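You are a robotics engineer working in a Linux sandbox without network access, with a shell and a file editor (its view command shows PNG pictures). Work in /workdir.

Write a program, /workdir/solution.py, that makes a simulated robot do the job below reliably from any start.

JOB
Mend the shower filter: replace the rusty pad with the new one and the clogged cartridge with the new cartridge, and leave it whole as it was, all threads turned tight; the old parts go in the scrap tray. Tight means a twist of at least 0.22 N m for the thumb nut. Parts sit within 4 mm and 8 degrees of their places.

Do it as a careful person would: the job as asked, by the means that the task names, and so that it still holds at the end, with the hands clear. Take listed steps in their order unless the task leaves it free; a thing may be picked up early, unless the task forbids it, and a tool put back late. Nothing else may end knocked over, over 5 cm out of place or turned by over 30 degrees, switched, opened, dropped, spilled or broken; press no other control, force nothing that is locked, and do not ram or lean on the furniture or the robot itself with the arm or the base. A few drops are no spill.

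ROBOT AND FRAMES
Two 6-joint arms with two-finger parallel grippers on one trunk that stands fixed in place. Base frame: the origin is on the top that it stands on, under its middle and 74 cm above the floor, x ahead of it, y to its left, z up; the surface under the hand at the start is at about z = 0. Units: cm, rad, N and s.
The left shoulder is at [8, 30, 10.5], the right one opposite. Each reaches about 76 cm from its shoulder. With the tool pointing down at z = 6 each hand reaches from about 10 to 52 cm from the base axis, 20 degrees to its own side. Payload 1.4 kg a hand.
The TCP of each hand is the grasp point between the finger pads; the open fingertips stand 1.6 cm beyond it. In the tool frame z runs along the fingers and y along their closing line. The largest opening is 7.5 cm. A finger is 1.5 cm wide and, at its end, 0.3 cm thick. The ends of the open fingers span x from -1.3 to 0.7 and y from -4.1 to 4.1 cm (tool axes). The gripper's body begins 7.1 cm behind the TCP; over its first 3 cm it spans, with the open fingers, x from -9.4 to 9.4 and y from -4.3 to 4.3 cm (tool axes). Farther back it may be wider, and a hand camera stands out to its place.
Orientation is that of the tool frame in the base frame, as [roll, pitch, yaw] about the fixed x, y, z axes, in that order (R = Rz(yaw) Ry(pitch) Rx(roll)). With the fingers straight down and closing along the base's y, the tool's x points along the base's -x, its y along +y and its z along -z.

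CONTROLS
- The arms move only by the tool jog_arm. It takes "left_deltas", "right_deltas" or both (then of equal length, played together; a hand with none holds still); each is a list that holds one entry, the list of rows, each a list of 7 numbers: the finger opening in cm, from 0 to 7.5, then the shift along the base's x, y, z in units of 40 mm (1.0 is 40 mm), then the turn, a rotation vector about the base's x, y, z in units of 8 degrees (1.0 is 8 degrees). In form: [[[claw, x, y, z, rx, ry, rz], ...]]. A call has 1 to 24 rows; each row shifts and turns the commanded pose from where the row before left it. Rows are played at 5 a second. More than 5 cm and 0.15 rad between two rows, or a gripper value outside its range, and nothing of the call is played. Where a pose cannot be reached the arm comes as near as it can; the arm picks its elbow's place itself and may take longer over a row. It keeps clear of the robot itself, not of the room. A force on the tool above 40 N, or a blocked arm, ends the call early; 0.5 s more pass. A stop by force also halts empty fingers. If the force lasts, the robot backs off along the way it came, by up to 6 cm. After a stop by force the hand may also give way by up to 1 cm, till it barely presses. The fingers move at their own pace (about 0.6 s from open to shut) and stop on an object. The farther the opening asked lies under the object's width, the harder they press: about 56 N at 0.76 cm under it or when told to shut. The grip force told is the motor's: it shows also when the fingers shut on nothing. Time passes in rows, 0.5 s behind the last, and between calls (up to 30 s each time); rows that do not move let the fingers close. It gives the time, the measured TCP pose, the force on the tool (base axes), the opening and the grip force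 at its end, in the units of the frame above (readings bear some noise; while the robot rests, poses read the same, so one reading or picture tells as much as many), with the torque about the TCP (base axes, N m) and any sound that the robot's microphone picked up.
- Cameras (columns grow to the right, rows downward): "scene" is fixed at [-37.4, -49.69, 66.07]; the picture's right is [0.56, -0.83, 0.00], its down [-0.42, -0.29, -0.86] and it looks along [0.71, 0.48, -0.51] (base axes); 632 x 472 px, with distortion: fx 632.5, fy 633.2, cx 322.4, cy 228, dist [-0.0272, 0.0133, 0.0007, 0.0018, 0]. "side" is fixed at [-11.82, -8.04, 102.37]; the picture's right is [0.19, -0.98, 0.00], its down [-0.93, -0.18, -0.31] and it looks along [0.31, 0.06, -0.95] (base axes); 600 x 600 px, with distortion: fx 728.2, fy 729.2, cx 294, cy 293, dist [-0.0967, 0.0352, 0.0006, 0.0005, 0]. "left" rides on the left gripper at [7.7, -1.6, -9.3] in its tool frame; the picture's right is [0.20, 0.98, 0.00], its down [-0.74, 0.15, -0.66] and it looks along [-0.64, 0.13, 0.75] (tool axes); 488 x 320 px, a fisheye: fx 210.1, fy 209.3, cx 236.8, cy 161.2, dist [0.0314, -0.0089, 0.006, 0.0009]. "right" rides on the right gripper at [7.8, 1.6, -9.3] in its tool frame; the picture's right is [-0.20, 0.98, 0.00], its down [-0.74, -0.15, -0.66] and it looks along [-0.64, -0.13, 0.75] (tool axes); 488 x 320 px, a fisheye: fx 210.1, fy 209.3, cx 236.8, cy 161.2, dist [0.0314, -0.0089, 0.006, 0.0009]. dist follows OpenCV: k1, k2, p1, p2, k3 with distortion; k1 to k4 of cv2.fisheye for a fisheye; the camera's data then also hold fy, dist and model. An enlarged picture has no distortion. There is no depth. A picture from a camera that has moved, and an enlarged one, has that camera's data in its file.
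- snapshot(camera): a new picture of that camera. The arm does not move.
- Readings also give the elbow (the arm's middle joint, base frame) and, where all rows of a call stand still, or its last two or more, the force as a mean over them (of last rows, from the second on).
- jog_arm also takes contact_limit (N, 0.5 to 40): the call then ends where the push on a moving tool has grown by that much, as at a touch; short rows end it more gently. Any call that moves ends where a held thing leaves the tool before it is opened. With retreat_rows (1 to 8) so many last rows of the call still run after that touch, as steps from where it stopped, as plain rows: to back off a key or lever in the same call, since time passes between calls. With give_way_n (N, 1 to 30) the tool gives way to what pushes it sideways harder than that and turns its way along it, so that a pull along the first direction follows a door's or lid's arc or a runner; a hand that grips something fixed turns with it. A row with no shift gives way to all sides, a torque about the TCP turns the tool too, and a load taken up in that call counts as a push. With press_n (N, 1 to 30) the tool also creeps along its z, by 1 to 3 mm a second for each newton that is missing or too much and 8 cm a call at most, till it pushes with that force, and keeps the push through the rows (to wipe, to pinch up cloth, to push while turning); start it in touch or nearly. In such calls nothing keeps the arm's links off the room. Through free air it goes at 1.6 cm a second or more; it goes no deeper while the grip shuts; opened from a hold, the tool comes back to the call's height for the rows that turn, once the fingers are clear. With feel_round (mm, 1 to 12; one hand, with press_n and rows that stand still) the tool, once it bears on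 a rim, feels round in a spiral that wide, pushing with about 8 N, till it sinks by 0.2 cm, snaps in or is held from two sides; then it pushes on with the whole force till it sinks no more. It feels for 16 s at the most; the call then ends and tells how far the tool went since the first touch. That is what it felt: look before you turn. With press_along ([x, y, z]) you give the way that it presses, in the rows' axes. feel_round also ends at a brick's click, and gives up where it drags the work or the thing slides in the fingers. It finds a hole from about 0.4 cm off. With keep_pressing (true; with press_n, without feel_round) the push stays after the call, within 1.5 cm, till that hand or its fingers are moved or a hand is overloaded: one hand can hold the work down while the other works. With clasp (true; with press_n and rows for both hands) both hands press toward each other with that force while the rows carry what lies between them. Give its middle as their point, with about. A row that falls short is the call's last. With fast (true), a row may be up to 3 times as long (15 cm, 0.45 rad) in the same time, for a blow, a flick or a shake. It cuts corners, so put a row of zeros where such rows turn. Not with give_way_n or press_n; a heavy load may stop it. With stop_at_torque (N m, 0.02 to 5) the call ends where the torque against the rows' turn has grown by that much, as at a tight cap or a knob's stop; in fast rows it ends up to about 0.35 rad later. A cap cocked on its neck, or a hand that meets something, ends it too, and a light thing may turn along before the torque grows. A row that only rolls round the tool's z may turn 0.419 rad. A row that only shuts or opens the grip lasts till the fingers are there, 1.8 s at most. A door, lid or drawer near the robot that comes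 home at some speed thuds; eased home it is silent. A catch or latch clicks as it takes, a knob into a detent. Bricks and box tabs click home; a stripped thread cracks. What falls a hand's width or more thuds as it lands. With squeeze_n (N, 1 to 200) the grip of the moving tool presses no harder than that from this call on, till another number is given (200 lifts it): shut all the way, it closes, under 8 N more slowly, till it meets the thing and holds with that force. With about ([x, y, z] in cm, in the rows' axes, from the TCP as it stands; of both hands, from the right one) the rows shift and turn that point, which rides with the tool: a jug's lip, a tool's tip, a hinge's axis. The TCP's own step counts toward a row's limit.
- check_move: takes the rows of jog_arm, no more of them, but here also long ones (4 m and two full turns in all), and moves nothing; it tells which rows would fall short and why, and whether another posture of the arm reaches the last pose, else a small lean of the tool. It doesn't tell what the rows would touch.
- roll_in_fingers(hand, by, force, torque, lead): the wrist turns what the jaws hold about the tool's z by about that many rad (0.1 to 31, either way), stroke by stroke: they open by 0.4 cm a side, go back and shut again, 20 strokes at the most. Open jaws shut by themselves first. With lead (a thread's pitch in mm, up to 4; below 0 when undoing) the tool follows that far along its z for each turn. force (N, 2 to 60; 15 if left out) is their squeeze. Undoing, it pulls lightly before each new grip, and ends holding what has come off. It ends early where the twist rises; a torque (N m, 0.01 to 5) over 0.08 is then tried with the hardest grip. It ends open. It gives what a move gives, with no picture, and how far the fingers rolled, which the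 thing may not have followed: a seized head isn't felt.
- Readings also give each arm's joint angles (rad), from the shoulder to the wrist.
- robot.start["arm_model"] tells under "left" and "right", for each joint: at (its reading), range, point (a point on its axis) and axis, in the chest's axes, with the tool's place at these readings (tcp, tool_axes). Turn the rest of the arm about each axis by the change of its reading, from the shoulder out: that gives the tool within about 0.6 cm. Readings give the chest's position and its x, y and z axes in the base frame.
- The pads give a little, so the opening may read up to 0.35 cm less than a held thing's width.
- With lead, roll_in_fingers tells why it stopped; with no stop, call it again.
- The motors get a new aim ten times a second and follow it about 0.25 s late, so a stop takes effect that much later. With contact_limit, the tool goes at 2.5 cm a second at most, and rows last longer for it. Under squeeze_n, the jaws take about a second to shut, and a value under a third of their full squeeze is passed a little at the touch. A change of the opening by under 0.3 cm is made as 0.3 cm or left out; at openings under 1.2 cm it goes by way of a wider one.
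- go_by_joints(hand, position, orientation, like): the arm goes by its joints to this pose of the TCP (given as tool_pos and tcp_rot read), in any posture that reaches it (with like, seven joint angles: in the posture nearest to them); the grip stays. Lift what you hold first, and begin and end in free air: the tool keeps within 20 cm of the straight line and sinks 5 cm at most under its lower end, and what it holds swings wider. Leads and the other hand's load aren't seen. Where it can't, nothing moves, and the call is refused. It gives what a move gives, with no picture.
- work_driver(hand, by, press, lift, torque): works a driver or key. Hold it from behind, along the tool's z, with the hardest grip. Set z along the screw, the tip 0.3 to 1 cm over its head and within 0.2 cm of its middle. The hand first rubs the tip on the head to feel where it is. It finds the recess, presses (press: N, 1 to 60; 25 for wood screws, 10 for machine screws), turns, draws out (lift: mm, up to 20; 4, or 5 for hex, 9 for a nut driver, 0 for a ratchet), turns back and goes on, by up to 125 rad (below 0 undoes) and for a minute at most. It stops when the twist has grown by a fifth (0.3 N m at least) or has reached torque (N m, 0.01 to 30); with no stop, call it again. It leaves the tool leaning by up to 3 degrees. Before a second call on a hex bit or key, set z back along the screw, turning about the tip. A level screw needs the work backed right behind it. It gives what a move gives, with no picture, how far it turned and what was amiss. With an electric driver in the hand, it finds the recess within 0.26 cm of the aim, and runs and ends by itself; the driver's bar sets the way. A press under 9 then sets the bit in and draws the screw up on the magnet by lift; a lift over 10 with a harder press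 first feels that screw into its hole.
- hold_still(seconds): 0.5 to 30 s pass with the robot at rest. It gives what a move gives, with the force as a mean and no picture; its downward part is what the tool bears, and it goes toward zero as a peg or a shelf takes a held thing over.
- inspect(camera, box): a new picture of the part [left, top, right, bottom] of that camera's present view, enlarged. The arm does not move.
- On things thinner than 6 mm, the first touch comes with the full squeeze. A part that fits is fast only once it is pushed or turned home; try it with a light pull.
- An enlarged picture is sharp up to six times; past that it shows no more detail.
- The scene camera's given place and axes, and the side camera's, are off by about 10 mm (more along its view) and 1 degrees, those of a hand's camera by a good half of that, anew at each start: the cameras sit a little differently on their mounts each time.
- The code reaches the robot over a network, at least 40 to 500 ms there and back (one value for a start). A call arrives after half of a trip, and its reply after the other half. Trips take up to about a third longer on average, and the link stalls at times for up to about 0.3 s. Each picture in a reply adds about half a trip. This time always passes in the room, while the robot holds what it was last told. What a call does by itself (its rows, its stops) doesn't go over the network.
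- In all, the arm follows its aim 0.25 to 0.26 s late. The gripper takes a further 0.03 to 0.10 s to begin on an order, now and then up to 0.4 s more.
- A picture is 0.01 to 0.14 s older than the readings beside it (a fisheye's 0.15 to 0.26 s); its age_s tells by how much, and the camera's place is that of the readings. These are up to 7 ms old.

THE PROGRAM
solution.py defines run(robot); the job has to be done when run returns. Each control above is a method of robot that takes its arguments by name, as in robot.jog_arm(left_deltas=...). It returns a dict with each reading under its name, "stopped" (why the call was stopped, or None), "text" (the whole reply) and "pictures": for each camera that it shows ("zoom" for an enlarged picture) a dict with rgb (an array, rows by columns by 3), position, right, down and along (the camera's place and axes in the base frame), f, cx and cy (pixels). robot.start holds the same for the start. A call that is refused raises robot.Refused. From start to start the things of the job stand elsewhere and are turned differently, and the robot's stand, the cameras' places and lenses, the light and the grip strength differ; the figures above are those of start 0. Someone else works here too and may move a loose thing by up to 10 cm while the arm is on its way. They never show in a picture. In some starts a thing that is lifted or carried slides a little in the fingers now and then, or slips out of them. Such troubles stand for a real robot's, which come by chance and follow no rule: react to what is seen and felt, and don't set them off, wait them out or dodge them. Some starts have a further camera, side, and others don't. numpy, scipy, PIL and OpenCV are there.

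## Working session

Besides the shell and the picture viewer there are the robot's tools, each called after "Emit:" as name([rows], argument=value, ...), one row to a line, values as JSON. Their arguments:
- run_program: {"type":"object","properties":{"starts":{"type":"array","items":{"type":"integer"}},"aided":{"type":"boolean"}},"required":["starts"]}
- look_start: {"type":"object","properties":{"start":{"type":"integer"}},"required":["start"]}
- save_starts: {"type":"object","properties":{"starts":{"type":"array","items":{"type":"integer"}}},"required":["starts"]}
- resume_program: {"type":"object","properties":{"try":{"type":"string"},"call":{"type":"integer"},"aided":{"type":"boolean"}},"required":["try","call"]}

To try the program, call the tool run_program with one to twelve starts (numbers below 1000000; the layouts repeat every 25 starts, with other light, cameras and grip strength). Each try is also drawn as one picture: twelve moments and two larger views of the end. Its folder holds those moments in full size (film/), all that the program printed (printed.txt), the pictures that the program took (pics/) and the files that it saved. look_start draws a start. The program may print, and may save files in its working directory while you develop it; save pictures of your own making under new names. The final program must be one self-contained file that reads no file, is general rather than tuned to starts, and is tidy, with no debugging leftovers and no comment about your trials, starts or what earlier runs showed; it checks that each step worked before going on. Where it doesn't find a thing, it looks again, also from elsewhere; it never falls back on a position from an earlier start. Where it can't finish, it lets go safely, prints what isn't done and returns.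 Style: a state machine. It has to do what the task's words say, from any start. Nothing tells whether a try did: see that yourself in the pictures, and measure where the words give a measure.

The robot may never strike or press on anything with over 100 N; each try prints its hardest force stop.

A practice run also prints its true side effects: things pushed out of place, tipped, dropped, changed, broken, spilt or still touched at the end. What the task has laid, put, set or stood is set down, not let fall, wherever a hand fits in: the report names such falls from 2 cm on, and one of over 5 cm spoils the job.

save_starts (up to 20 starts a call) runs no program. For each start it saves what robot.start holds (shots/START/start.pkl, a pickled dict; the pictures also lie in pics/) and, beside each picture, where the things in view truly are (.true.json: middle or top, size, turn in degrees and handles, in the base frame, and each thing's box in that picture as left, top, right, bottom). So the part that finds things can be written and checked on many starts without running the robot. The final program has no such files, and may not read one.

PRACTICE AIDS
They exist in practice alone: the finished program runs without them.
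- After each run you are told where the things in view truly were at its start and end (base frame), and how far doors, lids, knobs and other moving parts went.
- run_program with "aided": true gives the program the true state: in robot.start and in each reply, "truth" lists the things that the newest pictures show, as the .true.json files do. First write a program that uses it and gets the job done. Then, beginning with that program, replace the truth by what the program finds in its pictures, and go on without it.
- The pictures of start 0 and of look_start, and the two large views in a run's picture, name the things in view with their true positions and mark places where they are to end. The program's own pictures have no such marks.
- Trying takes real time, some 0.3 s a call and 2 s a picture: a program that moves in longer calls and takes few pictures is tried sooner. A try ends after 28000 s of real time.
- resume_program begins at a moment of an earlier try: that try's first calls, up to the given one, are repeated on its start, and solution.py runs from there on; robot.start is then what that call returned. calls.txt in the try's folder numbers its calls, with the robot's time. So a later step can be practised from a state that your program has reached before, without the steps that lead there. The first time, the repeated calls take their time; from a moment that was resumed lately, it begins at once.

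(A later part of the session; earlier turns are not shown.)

```bash
cd /workdir/dev; cat src/50_room.py src/70_plan.py
```

```text
# ---------------------------------------------------------------- what stands in the way

@dataclass
class Post:
    """An upright cylinder that stands on the table."""
    pos: np.ndarray
    radius: float
    top: float

    def distance(self, points):
        out, above = length(points[..., :2] - self.pos[:2]) - self.radius, points[..., 2] - self.top
        return np.hypot(np.maximum(out, 0), np.maximum(above, 0)) + np.minimum(np.maximum(out, above), 0)


class Block:
    """A convex body, given in its own frame by its faces (outward normal, a point on the face)."""

    def __init__(self, faces, rot, pos):
        normals, points = (np.array(column, float) for column in zip(*faces))
        self.normals = unit(normals) @ rot.T
        self.levels = (self.normals * (points @ rot.T + pos)).sum(1)

    def distance(self, points):
        return (points @ self.normals.T - self.levels).max(-1)

    def hides(self, points, eye):
        near, far = self.normals @ eye - self.levels, points @ self.normals.T - self.levels
        crossing = near / np.where(np.abs(near - far) < 1e-9, 1e-9, near - far)
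        first = np.where(near > 0, np.where(far < 0, crossing, np.inf), 0).max(-1)
        return first < np.where((near <= 0) & (far > 0), crossing, 1).min(-1)


@dataclass
class Balls:
    centres: np.ndarray
    radii: np.ndarray

    def distance(self, points):
        return (cdist(points.reshape(-1, 3), self.centres) - self.radii).min(1).reshape(points.shape[:-1])

    def hides(self, points, eye):
        return (length(np.cross(unit(points - eye)[..., None, :], self.centres - eye)) < self.radii).any(-1)


def box(low, high, yaw, pos):
    return Block([(-axis, low) for axis in np.eye(3)] + [(axis, high) for axis in np.eye(3)], about_z(yaw), pos)


def leaflet_block(yaw, pos):
    low, high = (-10, -21.5, 0), (10, 21.5, 26.8)
    faces = [(-axis, low) for axis in np.eye(3)] + [(axis, high) for axis in np.eye(3)]
    return Block(faces + [((-26.5, 0, 15.15), low)], about_z(yaw), pos)


def hand_blocks(width, rot, pos):
    """What may hide things from the hand's camera: the gripper's body and the two fingers."""
    body = [((0, 0, 1), (0, 0, -6.8)), ((0, 0, -1), (0, 0, -15)), ((1, 0, 0), (1.2, 0, 0)), ((-1, 0, 0), (-10, 0, 0)),
            ((0, 1, 0), (0, 5.5, 0)), ((0, -1, 0), (0, -5.5, 0))]
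    fingers = [[((0, -s, 0), (0, s * width / 2, 0)), ((0, s, 0.3), (0, s * (width / 2 + 0.42), 1.6)),
                ((1, 0, 0), (0.65, 0, 0)), ((0, 0, 1), (0, 0, 1.75)), ((-3.1, 0, 2.63), (-0.9, 0, 1.65))]
               for s in (-1, 1)]
    return [Block(faces, rot, pos) for faces in (body, *fingers)]


def hand_balls(width, camera_y):
    """Balls (x, y, z, radius) in the tool's frame that fill fingers, gripper and camera."""
    finger = [(0.25, 0.17, 1.3, 0.33), (-0.55, 0.17, 1.3, 0.33), (0.05, 0.3, 0.1, 0.55), (-1.6, 0.3, -0.1, 0.55),
              (-0.1, 0.5, -1.5, 0.7), (-3.0, 0.6, -1.9, 0.75), (-0.5, 1.0, -3.8, 1.2), (-5.2, 1.0, -3.7, 1.2),
              (-8.3, 1.0, -4.7, 1.2)]
    balls = [(x, s * (width / 2 + y), z, radius) for x, y, z, radius in finger for s in (-1, 1)]
    balls += [(x, y, -7.7, 1.9) for x in (-1.2, -4.45, -7.7) for y in (-2.7, 0, 2.7)]
    balls += [(-4.45, 0, -12, 3.2), (-4.45, 0, -16.4, 3.8), (1, camera_y / 2, -12.4, 1.2), (4.5, camera_y, -11.8, 1.5),
              (8.5, camera_y, -10.2, 2.4)]
    return np.array(balls)


def cheapest_path(nodes, scale, unease, blocked):
    """A chain of free straight legs from the first node to the second; legs are tested only as they are wanted."""
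    points = nodes * scale
    spans = length(points[:, None] - points) + 1e-6
    costs, free = spans ** 1.1 * (1 + unease[:, None] + unease) + 2, set()
    for _ in range(500):
        totals, previous = dijkstra(costs, indices=1, return_predecessors=True)
        if not np.isfinite(totals[0]):
            return None
        path = [0]
        while path[-1] != 1:
            path.append(previous[path[-1]])
        for a, b in set(zip(path, path[1:])) - free:
            steps = np.linspace(nodes[a], nodes[b], int(spans[a, b] / 1.2) + 2)
            hits = steps[blocked(steps)]
            if len(hits):
                away = length(points - hits[len(hits) // 2] * scale)
                costs *= np.where((away[:, None] + away) ** 2 - spans ** 2 < 4 * 2.5 ** 2, 1.6, 1)
                costs[a, b] = costs[b, a] = np.inf
            else:
                free.add((a, b))
        if free >= set(zip(path, path[1:])):
            return nodes[path]
    return None


# ---------------------------------------------------------------- which hand takes a part, how, and where to

FALLEN_TILTS = (-47, -44, -40, -30, -20, -5, 10, 20, 29, 33, 36)      # at which a fallen part may be taken


@dataclass
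class Move:
    part: Part
    arm: Arm
    grasp: Hold             # as planned
    hold: Hold              # as last seen
    goal: str
    target: np.ndarray
    yaw: float = 0.0
    landing: tuple = None   # the pitch and hold with which a fallen part is set down
    wary: bool = False      # whether the hold is in doubt


@dataclass
class Stroke:
    ease: float
    low: float
    high: float
    entry: float            # the yaw at which the hand comes down on the nut and leaves it

    @property
    def span(self):
        return self.high - self.low


def clears_table(arm, part, hold):
    """Whether fingers, gripper and camera stay off what the part rests on."""
    balls = arm.hand(part.opening, NO_LOAD)
    heights = (balls[:, :3] - hold.pos) @ hold.rot[:, 2] - balls[:, 3]
    return (heights > np.where(balls[:, 2] < -3, 0.5, 0.1)).all()


def landings(arm, part, grasp, tilt):
    """The ways in which a fallen part that was taken at this tilt can be set down: a quarter turn on, or so nearly
    that it settles, and else as it lay. Each is the part as it then rests, the hold on it, and a cost."""
    middle = grasp.pos + part.top / 2 * grasp.rot[:, 2]
    for quarters in (-1, 1, 0):
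        landed = part.tipped(90 * quarters)
        for short in range(0, 15 if landed.top > 2.5 else 25, 2):
            rot = landed.hold(tilt + quarters * (90 - short)).rot
            hold = Hold(rot, middle - landed.top / 2 * rot[:, 2])
            if not (quarters and landed.pitch == 180) and clears_table(arm, landed, hold):
                yield landed, hold, 0.2 * short if quarters else 8 + 0.05 * abs(tilt + 20)
                break


class Planner:
    def __init__(self, bench):
        self.bench, self.kept_free = bench, {}

    def ease(self, arm, part, hold, bases, place, rise=None, yaws=YAWS):
        """How well the hand gets at the part on each base from each yaw; minus infinity where it cannot."""
        bench = self.bench
        things = [*bench.furniture(), *bench.loose(part.name), *bench.tray_body(hollow=place == "tray")]
        things += bench.resting_arms(arm) + ([] if place == "rod" else bench.filter_body())
        heights = np.multiply.outer([0, rise or part.hover(place)], UP)[:, None, None]
        stances = arm.stance(*hold.tool(arm, bases[:, None] + heights, yaws))
        gaps, margins = arm.clearance(stances, things, arm.hand(part.opening, NO_LOAD))
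        gap, margin, strain = gaps.min(0), margins.min(0), 0.15 * np.maximum(stances[0, ..., 1] - 44, 0)
        ease = np.interp(gap, [0.2, 0.7, 3.5], [-4, 0.7, 3.5]) + np.interp(margin, [0, 0.04, 0.2], [-3, 0.4, 2])
        ease -= 0.3 * np.abs(yaws) + strain
        for stance in arm.shunned:
            away = (stances[0] - stance) * STANCE_SCALE * [1, 1, 0, 1, 1, 1]
            ease -= 3 * (length(away) < 6) + 1.5 * (length(away[..., :2]) < 6)
        return np.where((gap > 0.2) & (margin > 0), ease, -np.inf)

    def best_yaw(self, arm, part, hold, base, place, yaws=YAWS):
        if place == "rod" and part.model is nut_model:
            return self.stroke(arm, part, hold).entry
        ease = self.ease(arm, part, hold, base[None], place, yaws=yaws)[0]
        if np.isinf(ease.max()):
            raise Trouble(f"the {arm.side} hand cannot get there with the {part.name}")
        return yaws[ease.argmax()]

    def stroke(self, arm, nut, hold):
        """The best range of yaws, up to a third of a turn, through which the hand can turn the nut."""
        seat = self.bench.on_rod(nut.seat)[None]
        ease, entry = (self.ease(arm, nut, hold, seat, "rod", rise)[0] for rise in (1.3, None))
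        ranges = [slice(i, i + steps + 1) for steps in range(3, 9) for i in range(len(YAWS) - steps)]
        worth = [min(ease[each].min(), entry[each].max()) + 0.6 * (len(YAWS[each]) - 9) for each in ranges]
        best = ranges[np.argmax(worth)]
        return Stroke(max(worth), YAWS[best][0], YAWS[best][-1], YAWS[best][entry[best].argmax()])

    def spots(self, part, place):
        """Where the part may be put in this place, and what each spot is worth."""
        bench = self.bench
        if place == "rod":
            return bench.on_rod(part.seat)[None], np.zeros(1)
        if place == "tray":
            offsets = np.mgrid[-3.2:3.3:1.6, -3.2:3.3:1.6, 0:1].reshape(3, -1).T
            spots = offsets @ about_z(bench.tray[2]).T + at_height(bench.tray, TRAY_FLOOR)
            room = [np.full(len(spots), 9.0)] + [thing.distance(spots) for thing in bench.loose(part.name)]
            free = np.min(room, 0) > part.footprint + 1
            first = not any(other.place == "tray" for other in bench.parts)
            return spots[free], length(offsets[free]) * (0.5 if first else -0.15)
        spots = np.mgrid[8:45:3.5, -42:43:3.5, 0:1].reshape(3, -1).T
        fixed = [*bench.furniture(), *bench.filter_body(), *bench.tray_body()]
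        loose = bench.loose(part.name) + [post for other, post in self.kept_free.items()
                                          if other.name != part.name and other.place == "rod"]
        room = [thing.distance(spots + UP) - part.top / 2 for thing in fixed]
        room += [thing.distance(spots + UP) - max(part.top, thing.top) / 2 for thing in loose]
        room = np.min(room, 0) - part.footprint
        worth = 0.6 * np.minimum(room, 9.0 if part.pitch else 5.5) - 0.06 * length(spots - bench.on_rod(0))
        return spots[room > 1], worth[room > 1]

    def rate(self, part, bases, place, wanted, least=-np.inf):
        """The ease for each arm and tilt, as far as wanted, at each base; one under least does not count."""
        table = np.full((2, len(part.tilts), len(bases)), -np.inf)
        for a, t in np.argwhere(wanted):
            arm, tilt = self.bench.arms[a], part.tilts[t]
            near = length(bases - arm.foot) < 60
            if place == "rod" and tilt not in part.rod_tilts or not near.any():
                continue
            if place == "rod" and part.model is nut_model:
                table[a, t] = self.stroke(arm, part, part.hold(tilt)).ease
            else:
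                table[a, t, near] = self.ease(arm, part, part.hold(tilt), bases[near], place).max(1)
        return np.where(table < least, -np.inf, table) - 0.3 * np.arange(len(part.tilts))[:, None]

    def move(self, part, goal):
        """The move that takes the part to its goal or, where one grip cannot, to a spot where it is taken anew."""
        return self.move_with_ease(part, goal, -1.0) or self.move_with_ease(part, goal, -np.inf)

    def move_with_ease(self, part, goal, least):
        everything = np.ones((2, len(part.tilts)), bool)
        source = self.rate(part, part.base[None], part.place, everything, least)
        spots, worth = self.spots(part, goal)
        target = self.rate(part, spots, goal, np.isfinite(source[..., 0]) if goal == "table" else everything)
        options = source + target + worth
        if np.isinf(options.max(initial=-np.inf)) and goal != "table" and np.isfinite(source.max()):
            target, goal = (target + worth).max(-1, keepdims=True, initial=-np.inf), "table"
            spots, worth = self.spots(part, goal)
            stage = self.rate(part, spots, goal, np.isfinite(np.maximum(source, target))[..., 0], least + 1)
            options = source + stage + (stage + target).max((0, 1)) + worth
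        if np.isinf(options.max(initial=-np.inf)):
            return None
        a, t, spot = np.unravel_index(options.argmax(), options.shape)
        return Move(part, self.bench.arms[a], part.hold(part.tilts[t]), part.hold(part.tilts[t]), goal, spots[spot])

    def stand_up(self, part):
        """The move that brings a fallen part a quarter turn nearer to standing. Where the hand cannot take it so,
        the move lays it down in the open, with its underside pointing away from the arm."""
        grips = [part.grip] + [grip for grip in (0.6 * part.grip, 1.35 * part.grip) if grip + 2 < part.height]
        ways, options = [replace(way, grip=grip) for way in part.ways() for grip in grips], []
        for arm, way, tilt, lean in product(self.bench.arms, ways, FALLEN_TILTS, (0, -17, 17)):
            grasp = way.hold(tilt, lean)
            ease = self.ease(arm, way, grasp, way.base[None], way.place, yaws=way.yaws(arm)).max()
            ease -= 0.08 * abs(lean) + 0.7 * abs(way.grip - part.grip)
            if np.isfinite(ease) and (way.lying or not lean) and clears_table(arm, way, grasp):
                options += [(ease - cost, arm, way, grasp, landed, hold)
                            for landed, hold, cost in landings(arm, way, grasp, tilt)]
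        for _, arm, way, grasp, landed, hold in sorted(options, key=lambda option: -option[0]):
            spots, worth = self.spots(landed, "table")
            pointing = -3 * np.sin(deg(landed.pitch)) * np.cos(YAWS + arm.random.normal(0, 0.7))
            worth = worth[:, None] + self.ease(arm, landed, hold, spots, "table") + pointing
            if np.isfinite(worth.max(initial=-np.inf)):
                spot, yaw = np.unravel_index((worth + arm.random.random(worth.shape)).argmax(), worth.shape)
                part.pitch, part.yaw = way.pitch, way.yaw
                return Move(part, arm, grasp, grasp, "table", spots[spot], YAWS[yaw], (landed.pitch, hold))
        return None

    def redirect(self, move, goal):
        """Gives a move whose part is in the hand the best spot that the hand gets to as it holds it now."""
        spots, worth = self.spots(move.part, goal)
        worth = worth[:, None] + self.ease(move.arm, move.part, move.hold, spots, goal)
        if np.isinf(worth.max(initial=-np.inf)):
            raise Trouble(f"there is no room for the {move.part.name} on the {goal}")
        (spot, yaw), move.goal = np.unravel_index(worth.argmax(), worth.shape), goal
        move.target, move.yaw = spots[spot], YAWS[yaw]

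    def keep_room_for(self, part):
        move = self.move(part, "table")
        self.kept_free = {part: part.post(move.target)} if move else {}

    def working_stances(self, arm):
        """Stances over the whole filter that are like those in which the hand will work at the rod."""
        stances = []
        for part in self.bench.parts[0], self.bench.parts[5]:
            hold = part.hold(max(part.rod_tilts))
            ease = self.ease(arm, part, hold, part.base[None], "rod")[0]
            sides = [YAWS < -0.5, YAWS > 0.5] + ([] if part.soft else [np.abs(YAWS) < 0.3])
            yaws = [YAWS[side][ease[side].argmax()] for side in sides if np.isfinite(ease[side].max())]
            stances += [arm.stance(*hold.tool(arm, self.bench.on_rod(TIP + 3), yaw)) for yaw in yaws]
        obstacles = self.bench.obstacles(arm)
        return [stance for stance in stances if np.greater(arm.clearance(stance, obstacles), (1, 0.01)).all()]

    def beside_rod(self, move):
        """Poses near the rod's end in which the held part shows against a clear background, the best first."""
        arm, over = move.arm, self.bench.on_rod(TIP + OVER_TIP)
        pos, rot = move.hold.tool(arm, over, move.yaw)
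        sides = apply(about_z(deg([0, 180, 90, 270])), unit(at_height(rot[:, 1], 0)))
        places = pos + (move.part.radius + 2.6) * sides
        gap, margin = arm.clearance(arm.stance(places, np.array([rot] * 4)), self.bench.obstacles(arm))
        ease = np.minimum(gap, 2) + 20 * np.minimum(margin, 0.1) - [0, 0, 0.8, 0.8]
        return [(places[i], rot) for i in np.argsort(-ease) if gap[i] > 0.3 and margin[i] > 0.02] + [(pos, rot)]
```

```bash
cd /workdir/dev; cat src/80_job.py
```

```text
# ---------------------------------------------------------------- the job

TIGHT = 0.45                # N m beyond the joints' friction, with a good margin over what is asked
TIGHT_ENOUGH = 0.33         # where the fingers slip on the nut before that
MOST_SETBACKS, MOST_STEPS = 25, 500
AIMS = np.vstack([np.zeros(3), np.zeros(3), circle(0.2, 0, 5)[0], circle(0.38, 0, 8)[0]])


class Job:
    """The state machine. Each state is a method that does one step, checks it and returns the next state."""

    def __init__(self, robot):
        self.robot, self.bench = robot, Bench(robot)
        self.planner = Planner(self.bench)
        self.nut, ring, self.bell, disc, old_cartridge, old_pad, new_pad, new_cartridge = self.bench.parts
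        self.scrap = [old_cartridge, old_pad]
        self.wanted = [new_pad, new_cartridge, disc, self.bell, ring, self.nut]
        self.stage, self.move, self.tight, self.setbacks, self.steps = self.calibrate, None, False, 0, 0

    def attempt(self, state):
        try:
            return state()
        except (Trouble, self.robot.Refused, ValueError) as trouble:
            print(f"{state.__name__}: {trouble}")
            self.setbacks += 1
            return self.recover

    def step(self, state):
        self.steps += 1
        return self.give_up() if self.setbacks > MOST_SETBACKS or self.steps > MOST_STEPS else self.attempt(state)

    # ---- getting to know the bench

    def calibrate(self):
        bench = self.bench
        for arm in bench.arms:
            for stance in (REST, *LOOKOUTS[:3]):
                bench.go(arm, stance)
                if bench.sight_fingers(arm):
                    break
            else:
                raise Trouble(f"the {arm.side} camera does not make out its fingers")
        bench.find_filter()
        for arm in bench.arms:
            bench.make_way(arm)
            bench.sight_all_round(arm, 3, careful=True)
        bench.fix_site()
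        self.stage = self.survey
        return self.survey

    def survey(self):
        self.bench.survey()
        self.stage = self.refine
        return self.refine

    def refine(self):
        """Calibrates the arms in the postures in which they will work at the rod."""
        bench = self.bench
        bench.survey()
        for arm in bench.arms:
            bench.make_way(arm)
            bench.sight_all_round(arm, 4)
            for stance in self.planner.working_stances(arm):
                arm.travel_to(stance)
                bench.sight_filter(arm)
        bench.search_tray()
        self.planner.keep_room_for(self.bell)
        self.stage = self.choose
        return self.choose

    # ---- what comes next

    def next_step(self):
        """The part that is to be moved next and its goal, as they follow from where the parts are."""
        stack = [part for part in self.bench.parts if part.place == "rod"]
        stack.sort(key=lambda part: part.seat + part.height)
        for part in self.bench.parts:
            if part in self.scrap and part.place == "table":
                return part, "tray"
            if part not in self.scrap and (part.pitch or part.place == "tray"):
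                return part, "table"
        if stack != self.wanted[:len(stack)]:
            return stack[-1], "tray" if stack[-1] in self.scrap else "table"
        if len(stack) < len(self.wanted):
            return self.wanted[len(stack)], "rod"
        return (None, None) if self.tight else (self.nut, "table")

    def choose(self):
        self.move = None
        if self.bench.missing():
            return self.find
        part, goal = self.next_step()
        if part is None:
            return self.finish
        self.move = self.planner.stand_up(part) if part.pitch else self.planner.move(part, goal)
        if self.move is None:
            part.place = "rod" if part.place == "rod" else "unknown"
            raise Trouble(f"neither hand gets the {part.name} to the {goal}")
        return self.take

    def find(self):
        for part in self.bench.parts:
            if part.place == "unknown" and part.base is not None:
                self.bench.search_near(part)
        self.bench.survey()
        return self.choose

    def review(self):
        """Sees all loose parts anew, since whatever went wrong may have moved them."""
        loose = [part for part in self.bench.parts if part.place == "table"]
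        self.find()
        for part in loose:
            self.bench.search_near(part)
        return self.choose

    # ---- taking a part

    def take(self):
        part, arm, hover = self.move.part, self.move.arm, self.move.part.hover(self.move.part.place)
        yaw = self.planner.best_yaw(arm, part, self.move.hold, part.base, part.place, part.yaws(arm))
        part.yaw = arm.bearing(part.base) + yaw
        self.bench.make_way(arm)
        arm.grip(part.opening)
        arm.travel(*self.over_part(hover))
        if part.place == "rod":
            arm.settle(*self.over_part(hover), 0.25, 2)
        elif not self.aim(hover, 2.5):
            part.place = "unknown"
            raise Trouble(f"the {part.name} is not where it was")
        arm.lower(*self.over_part(0.25))
        if part.place != "rod":
            self.aim(0.25, 0.7)
        elif part is self.nut:
            return self.unscrew
        self.close(self.over_part(0), part.squeeze)
        return self.lift

    def over_part(self, rise):
        """The tool's pose so far above its grip on the part."""
        part, arm = self.move.part, self.move.arm
        return self.move.hold.tool(arm, part.base + rise * UP, part.yaw - arm.bearing(part.base))

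    def aim(self, rise, span):
        """Sees the part anew and brings the hand over it; tells whether it showed within span of its place."""
        part, arm = self.move.part, self.move.arm
        fit = look_at(arm, part, part.base, span)
        if fit is None or length(fit.pos - part.base) > span + 0.2:
            return False
        part.put(fit)
        arm.line(*self.over_part(rise), rest=0)
        return True

    def close(self, pose, squeeze):
        """Shuts the fingers on the part at this pose of the tool."""
        part, arm = self.move.part, self.move.arm
        arm.settle(*pose, 0.14, 3)
        arm.grip(0, squeeze)
        if not -(1.3 if part.soft else 0.45) < arm.width - 2 * part.radius < 0.3:
            part.place = "unknown"
            raise Trouble(f"the fingers shut to {arm.width:.1f} cm, and not on the {part.name}")

    def bear(self, hold):
        self.move.hold, arm = hold, self.move.arm
        arm.load, arm.load_width = self.move.part.balls(hold), arm.width

    def lift(self):
        move, part, arm = self.move, self.move.part, self.move.arm
        pos, rot = arm.pose()
        unscrewed = part is self.nut and part.place == "rod"
        self.bear(move.hold if unscrewed else Hold(move.hold.rot, rot.T @ (part.base - pos) * [1, 0, 1]))
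        clear = part.base[2] + max(part.hover(part.place), 7 if move.landing else 0)
        may_catch, part.place = part.place == "rod" and part.slip > OVER_TIP, "hand"
        self.raise_to(clear, pos, rot)
        if may_catch and self.measure():
            self.raise_to(clear, pos, rot)
        if move.landing:
            part.pitch = move.landing[0]
            self.bear(move.landing[1])
        return self.thread if move.goal == "rod" else self.set_down

    def raise_to(self, height, pos, rot):
        """Takes the hand straight up from this pose, a stretch at a time, till the part's base is at the height."""
        arm = self.move.arm
        for _ in range(8):
            short = height - self.held_base()[2]
            if short < 0.3:
                return
            arm.reach_for(at_height(pos, arm.pose()[0][2] + min(4.0, short + 0.2)), rot, step=1.5)
        raise Trouble(f"the {self.move.part.name} does not come free")

    def held_base(self):
        pos, rot = self.move.arm.pose()
        return pos + rot @ self.move.hold.pos

    def tool_for(self, base):
        """The tool's pose at which the held part rests on base."""
        return self.move.hold.tool(self.move.arm, base, self.move.yaw)

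    def measure(self):
        """Sees how the part sits in the fingers; tells whether the picture showed it."""
        hold = None if self.move.landing else look_in_fingers(self.move.arm, self.move.part, self.move.hold)
        if hold is not None:
            self.bear(hold)
        return hold is not None

    def withdraw(self):
        """Takes the hand, full or empty, straight up till it is clear of the place where it worked."""
        part, base = self.move.part, self.held_base()
        at_rod = length(base - self.bench.on_rod(base[2])) < 2
        clear = part.seat + part.hover("rod") if at_rod else part.hover("tray" if self.bench.in_tray(base) else "table")
        if base[2] < clear:
            self.move.arm.rise(clear + 0.4 - base[2], step=2.0)

    # ---- setting it down

    def set_down(self):
        move, part, arm = self.move, self.move.part, self.move.arm
        if not move.landing:
            move.yaw = self.planner.best_yaw(arm, part, move.hold, move.target, move.goal)
        self.hover_over_target()
        if move.goal == "tray":
            shift = self.bench.tray_shift(arm)
            if length(shift) > 1.2:
                self.planner.redirect(move, "tray")
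                return self.set_down
            move.target = move.target + shift
            self.hover_over_target()
        above = 1.4 if self.measure() and not move.wary else 1.4 + part.slip
        arm.lower(*self.tool_for(move.target + above * UP))
        arm.settle(*self.tool_for(move.target + above * UP), 0.2, 2)
        if not arm.touch_down(above + max(1.6, part.tips()[2])):
            raise Trouble(f"the {part.name} finds nothing to stand on")
        self.release(move.goal)
        fit = None if move.landing and not part.lying else look_at(arm, part, part.base, 1.0)
        if fit is None:
            part.place = "unknown"
        else:
            part.put(fit)
        return self.choose

    def hover_over_target(self):
        move = self.move
        self.bench.make_way(move.arm)
        move.arm.travel(*self.tool_for(move.target + move.part.hover(move.goal) * UP))

    def release(self, place):
        part, arm = self.move.part, self.move.arm
        part.base, part.yaw, part.place = self.held_base(), heading(arm.pose()[1] @ self.move.hold.rot[:, 0]), place
        arm.grip(part.opening)
        self.withdraw()

    def lay_aside(self):
        """Sends the held part to the table, where it will be taken anew."""
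        self.withdraw()
        self.measure()
        self.planner.redirect(self.move, "table")
        self.move.wary = True
        return self.set_down

    # ---- putting it on the rod

    def thread(self):
        move, part, arm, expected = self.move, self.move.part, self.move.arm, self.move.hold
        move.yaw = self.planner.best_yaw(arm, part, move.hold, self.bench.on_rod(part.seat), "rod")
        for pose in self.planner.beside_rod(move):
            arm.travel(*pose)
            if self.measure():
                break
        else:
            raise Trouble(f"the {part.name} does not show in the fingers")
        self.check_hold()
        if length(move.hold.pos - expected.pos) > 0.9:
            return self.thread
        arm.reach_for(*self.tool_for(self.bench.on_rod(TIP + OVER_TIP)))
        for gate in part.gates:
            self.pass_gate(gate)
        return self.screw if part is self.nut else self.seat

    def check_hold(self):
        part, grasp, hold = self.move.part, self.move.grasp, self.move.hold
        slid = grasp.rot.T @ (hold.pos + part.grip * (hold.rot - grasp.rot)[:, 2] - grasp.pos)
        if lean_of(grasp.rot.T @ hold.rot) > deg(12) or abs(slid[0]) > 1.0 or slid[2] > part.grip + 0.8:
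            raise Trouble(f"the {part.name} has slid too far in the fingers")

    def pass_gate(self, gate):
        """Gets the part's base past a height at which it may catch, aiming ever farther round the rod's axis."""
        part, arm = self.move.part, self.move.arm
        for aim in AIMS:
            for rise in (0.9, 0.65, 0.4):
                arm.reach_for(*self.tool_for(self.bench.on_rod(gate + rise) + aim), step=1.5, rest=2)
            for _ in range(3):
                miss = at_height(self.bench.on_rod(0) + aim - self.held_base(), 0)
                if length(miss) > 0.07:
                    arm.shift(miss, rest=2)
            arm.rise(gate - 1.0 - self.held_base()[2], step=0.4, rest=2)
            if part is not self.bell:
                self.measure()
            if self.on_thread() if part is self.nut else self.held_base()[2] < gate - 0.5:
                return
            arm.rise(1.8)
            if part is not self.bell:
                self.measure()
                self.check_hold()
        raise Trouble(f"the {part.name} does not go on the rod")

    def on_thread(self):
        """Tries the nut from side to side; on the rod's end it does not follow."""
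        arm, places = self.move.arm, []
        if self.held_base()[2] > TIP + 0.05:
            return False
        arm.rise(0.3, rest=0)
        side = unit(at_height(arm.pose()[1][:, 1], 0))
        for way in (0.7, -1.4, 0.7):
            arm.shift(way * side, rest=2)
            places.append(self.held_base() @ side)
        return np.ptp(places) < 0.7

    def seat(self):
        part, arm = self.move.part, self.move.arm
        if self.held_base()[2] > part.seat + 1.2:
            arm.lower(*self.tool_for(self.bench.on_rod(part.seat + 1.0)))
        arm.touch_down(self.held_base()[2] - part.seat + 0.6)
        if self.held_base()[2] > part.seat + 0.7:
            raise Trouble(f"the {part.name} does not reach its seat")
        self.release("rod")
        if not self.bench.find_on_rod(arm, part):
            part.place = "unknown"
        return self.choose

    # ---- the nut

    def grip_nut(self, yaw, squeeze):
        arm = self.move.arm
        arm.grip(2 * self.nut.radius + 1.2)
        arm.swing(self.nut.base, yaw, rest=0)
        self.close(self.move.hold.tool(arm, self.nut.base, yaw), squeeze)

    def turn_nut(self, yaw, **options):
        """Turns the nut till the hand is at this yaw, and reckons how high it then stands on its thread."""
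        arm, nut = self.move.arm, self.nut
        before = arm.yaw_at(nut.base)
        stopped = arm.swing(nut.base, yaw, rest=2, **options)
        height = nut.base[2] + PITCH * (arm.yaw_at(nut.base) - before) / deg(360)
        nut.base = self.bench.on_rod(np.clip(height, nut.seat, nut.seat + NUT_TRAVEL))
        return stopped

    def unscrew(self):
        """Turns the nut back stroke by stroke, pulling lightly in the later ones, until it comes along."""
        arm, nut = self.move.arm, self.nut
        stroke, self.tight = self.planner.stroke(arm, nut, self.move.hold), False
        for count in range(int(deg(9 * 360) / stroke.span)):
            self.grip_nut(stroke.low, HARDEST if count < 2 else nut.squeeze)
            before, pull = arm.pose()[0][2], 0.6 * (nut.base[2] > nut.seat + NUT_TRAVEL / 2)
            self.turn_nut(stroke.high, rise=pull)
            if pull and arm.pose()[0][2] - before > 0.35:
                arm.swing(nut.base, stroke.entry, rise=0.8)
                return self.lift
            if pull:
                arm.rise(-0.55, rest=0)
        raise Trouble("the thumb nut does not come off")

    def screw(self):
        """Runs the nut down stroke by stroke, and tightens it wherever the twist rises."""
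        arm, nut = self.move.arm, self.nut
        stroke = self.planner.stroke(arm, nut, self.move.hold)
        nut.base = self.bench.on_rod(nut.seat + NUT_TRAVEL)
        self.turn_nut(stroke.low, rise=-0.2)
        nut.place, self.move.hold = "rod", self.move.grasp
        idle, enough = [arm.torque[2]], TIGHT
        for count in range(int(deg(10 * 360) / stroke.span)):
            self.grip_nut(stroke.high, nut.squeeze)
            if count < 3:
                arm.rise(-0.15, rest=0)
            if not self.turn_nut(stroke.low, stop_at_torque=0.2) and arm.torque[2] < np.median(idle) + 0.2:
                idle.append(arm.torque[2])
                continue
            twist = self.tighten(stroke, np.median(idle))
            if twist > enough:
                return self.leave_nut
            enough = TIGHT_ENOUGH if twist > 0.2 else enough
        raise Trouble("the thumb nut does not get tight")

    def tighten(self, stroke, idle):
        """Turns on in small steps with the hardest grip; returns the highest twist that lasted through two."""
        arm, axis, twists = self.move.arm, self.nut.base, [0.0, 0.0]
        self.grip_nut(stroke.high, HARDEST)
        while arm.yaw_at(axis) > stroke.low and len(twists) < 25 and min(twists[-2:]) < TIGHT:
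            self.turn_nut(arm.yaw_at(axis) - deg(3))
            twists.append(arm.torque[2] - idle)
            if len(twists) > 7 and max(twists) < 0.12:
                break
        self.turn_nut(arm.yaw_at(axis) + deg(3))
        return np.minimum(twists[1:], twists[:-1]).max()

    def leave_nut(self):
        """Lets go, and makes sure that the nut got tight on its seat and not on the way there."""
        arm, nut = self.move.arm, self.nut
        reckoned = nut.base[2]
        arm.grip(nut.opening)
        arm.swing(nut.base, self.planner.stroke(arm, nut, self.move.hold).entry)
        self.withdraw()
        if not self.bench.find_on_rod(arm, nut):
            self.bench.search_near(nut)
        if max(reckoned, nut.base[2]) > nut.seat + 0.45:
            raise Trouble("the thumb nut is tight before it is down")
        self.tight = True
        return self.choose

    # ---- setbacks, and the end

    def recover(self):
        """Frees the hand, and goes on from what is then known."""
        if self.move is None:
            return self.stage
        part, arm = self.move.part, self.move.arm
        if len(arm.load):
            return self.lay_aside
        if part.place == "hand":
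            part.base, part.place = self.held_base(), "unknown"
        arm.grip(part.opening)
        self.withdraw()
        self.move = None
        return self.review

    def finish(self):
        for arm in self.bench.arms:
            self.bench.go(arm, REST)
        print("The filter is mended.")
        return None

    def let_go(self):
        """Sinks the held part onto whatever is under it, and opens the hand."""
        self.move.arm.touch_down(self.held_base()[2] + 1.5)
        self.release("unknown")

    def give_up(self):
        """Puts down what is held, clears the hands as far as that works, and tells what is left to do."""
        state = self.recover
        for _ in range(6):
            if state not in (self.stage, self.review):
                state = self.attempt(state)
        for arm in self.bench.arms:
            if len(arm.load):
                self.attempt(self.let_go)
            self.attempt(lambda: self.bench.go(arm, REST))
        left = [f"the {part.name} is not in the scrap tray" for part in self.scrap if part.place != "tray"]
        left += [f"the {part.name} is not on the rod" for part in self.wanted if part.place != "rod"]
        print("Not done: " + "; ".join(left + ["the thumb nut is not tightened"] * (not self.tight)) + ".")
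        return None


def run(robot):
    job = Job(robot)
    state = job.calibrate
    while state is not None:
        state = job.step(state)
```

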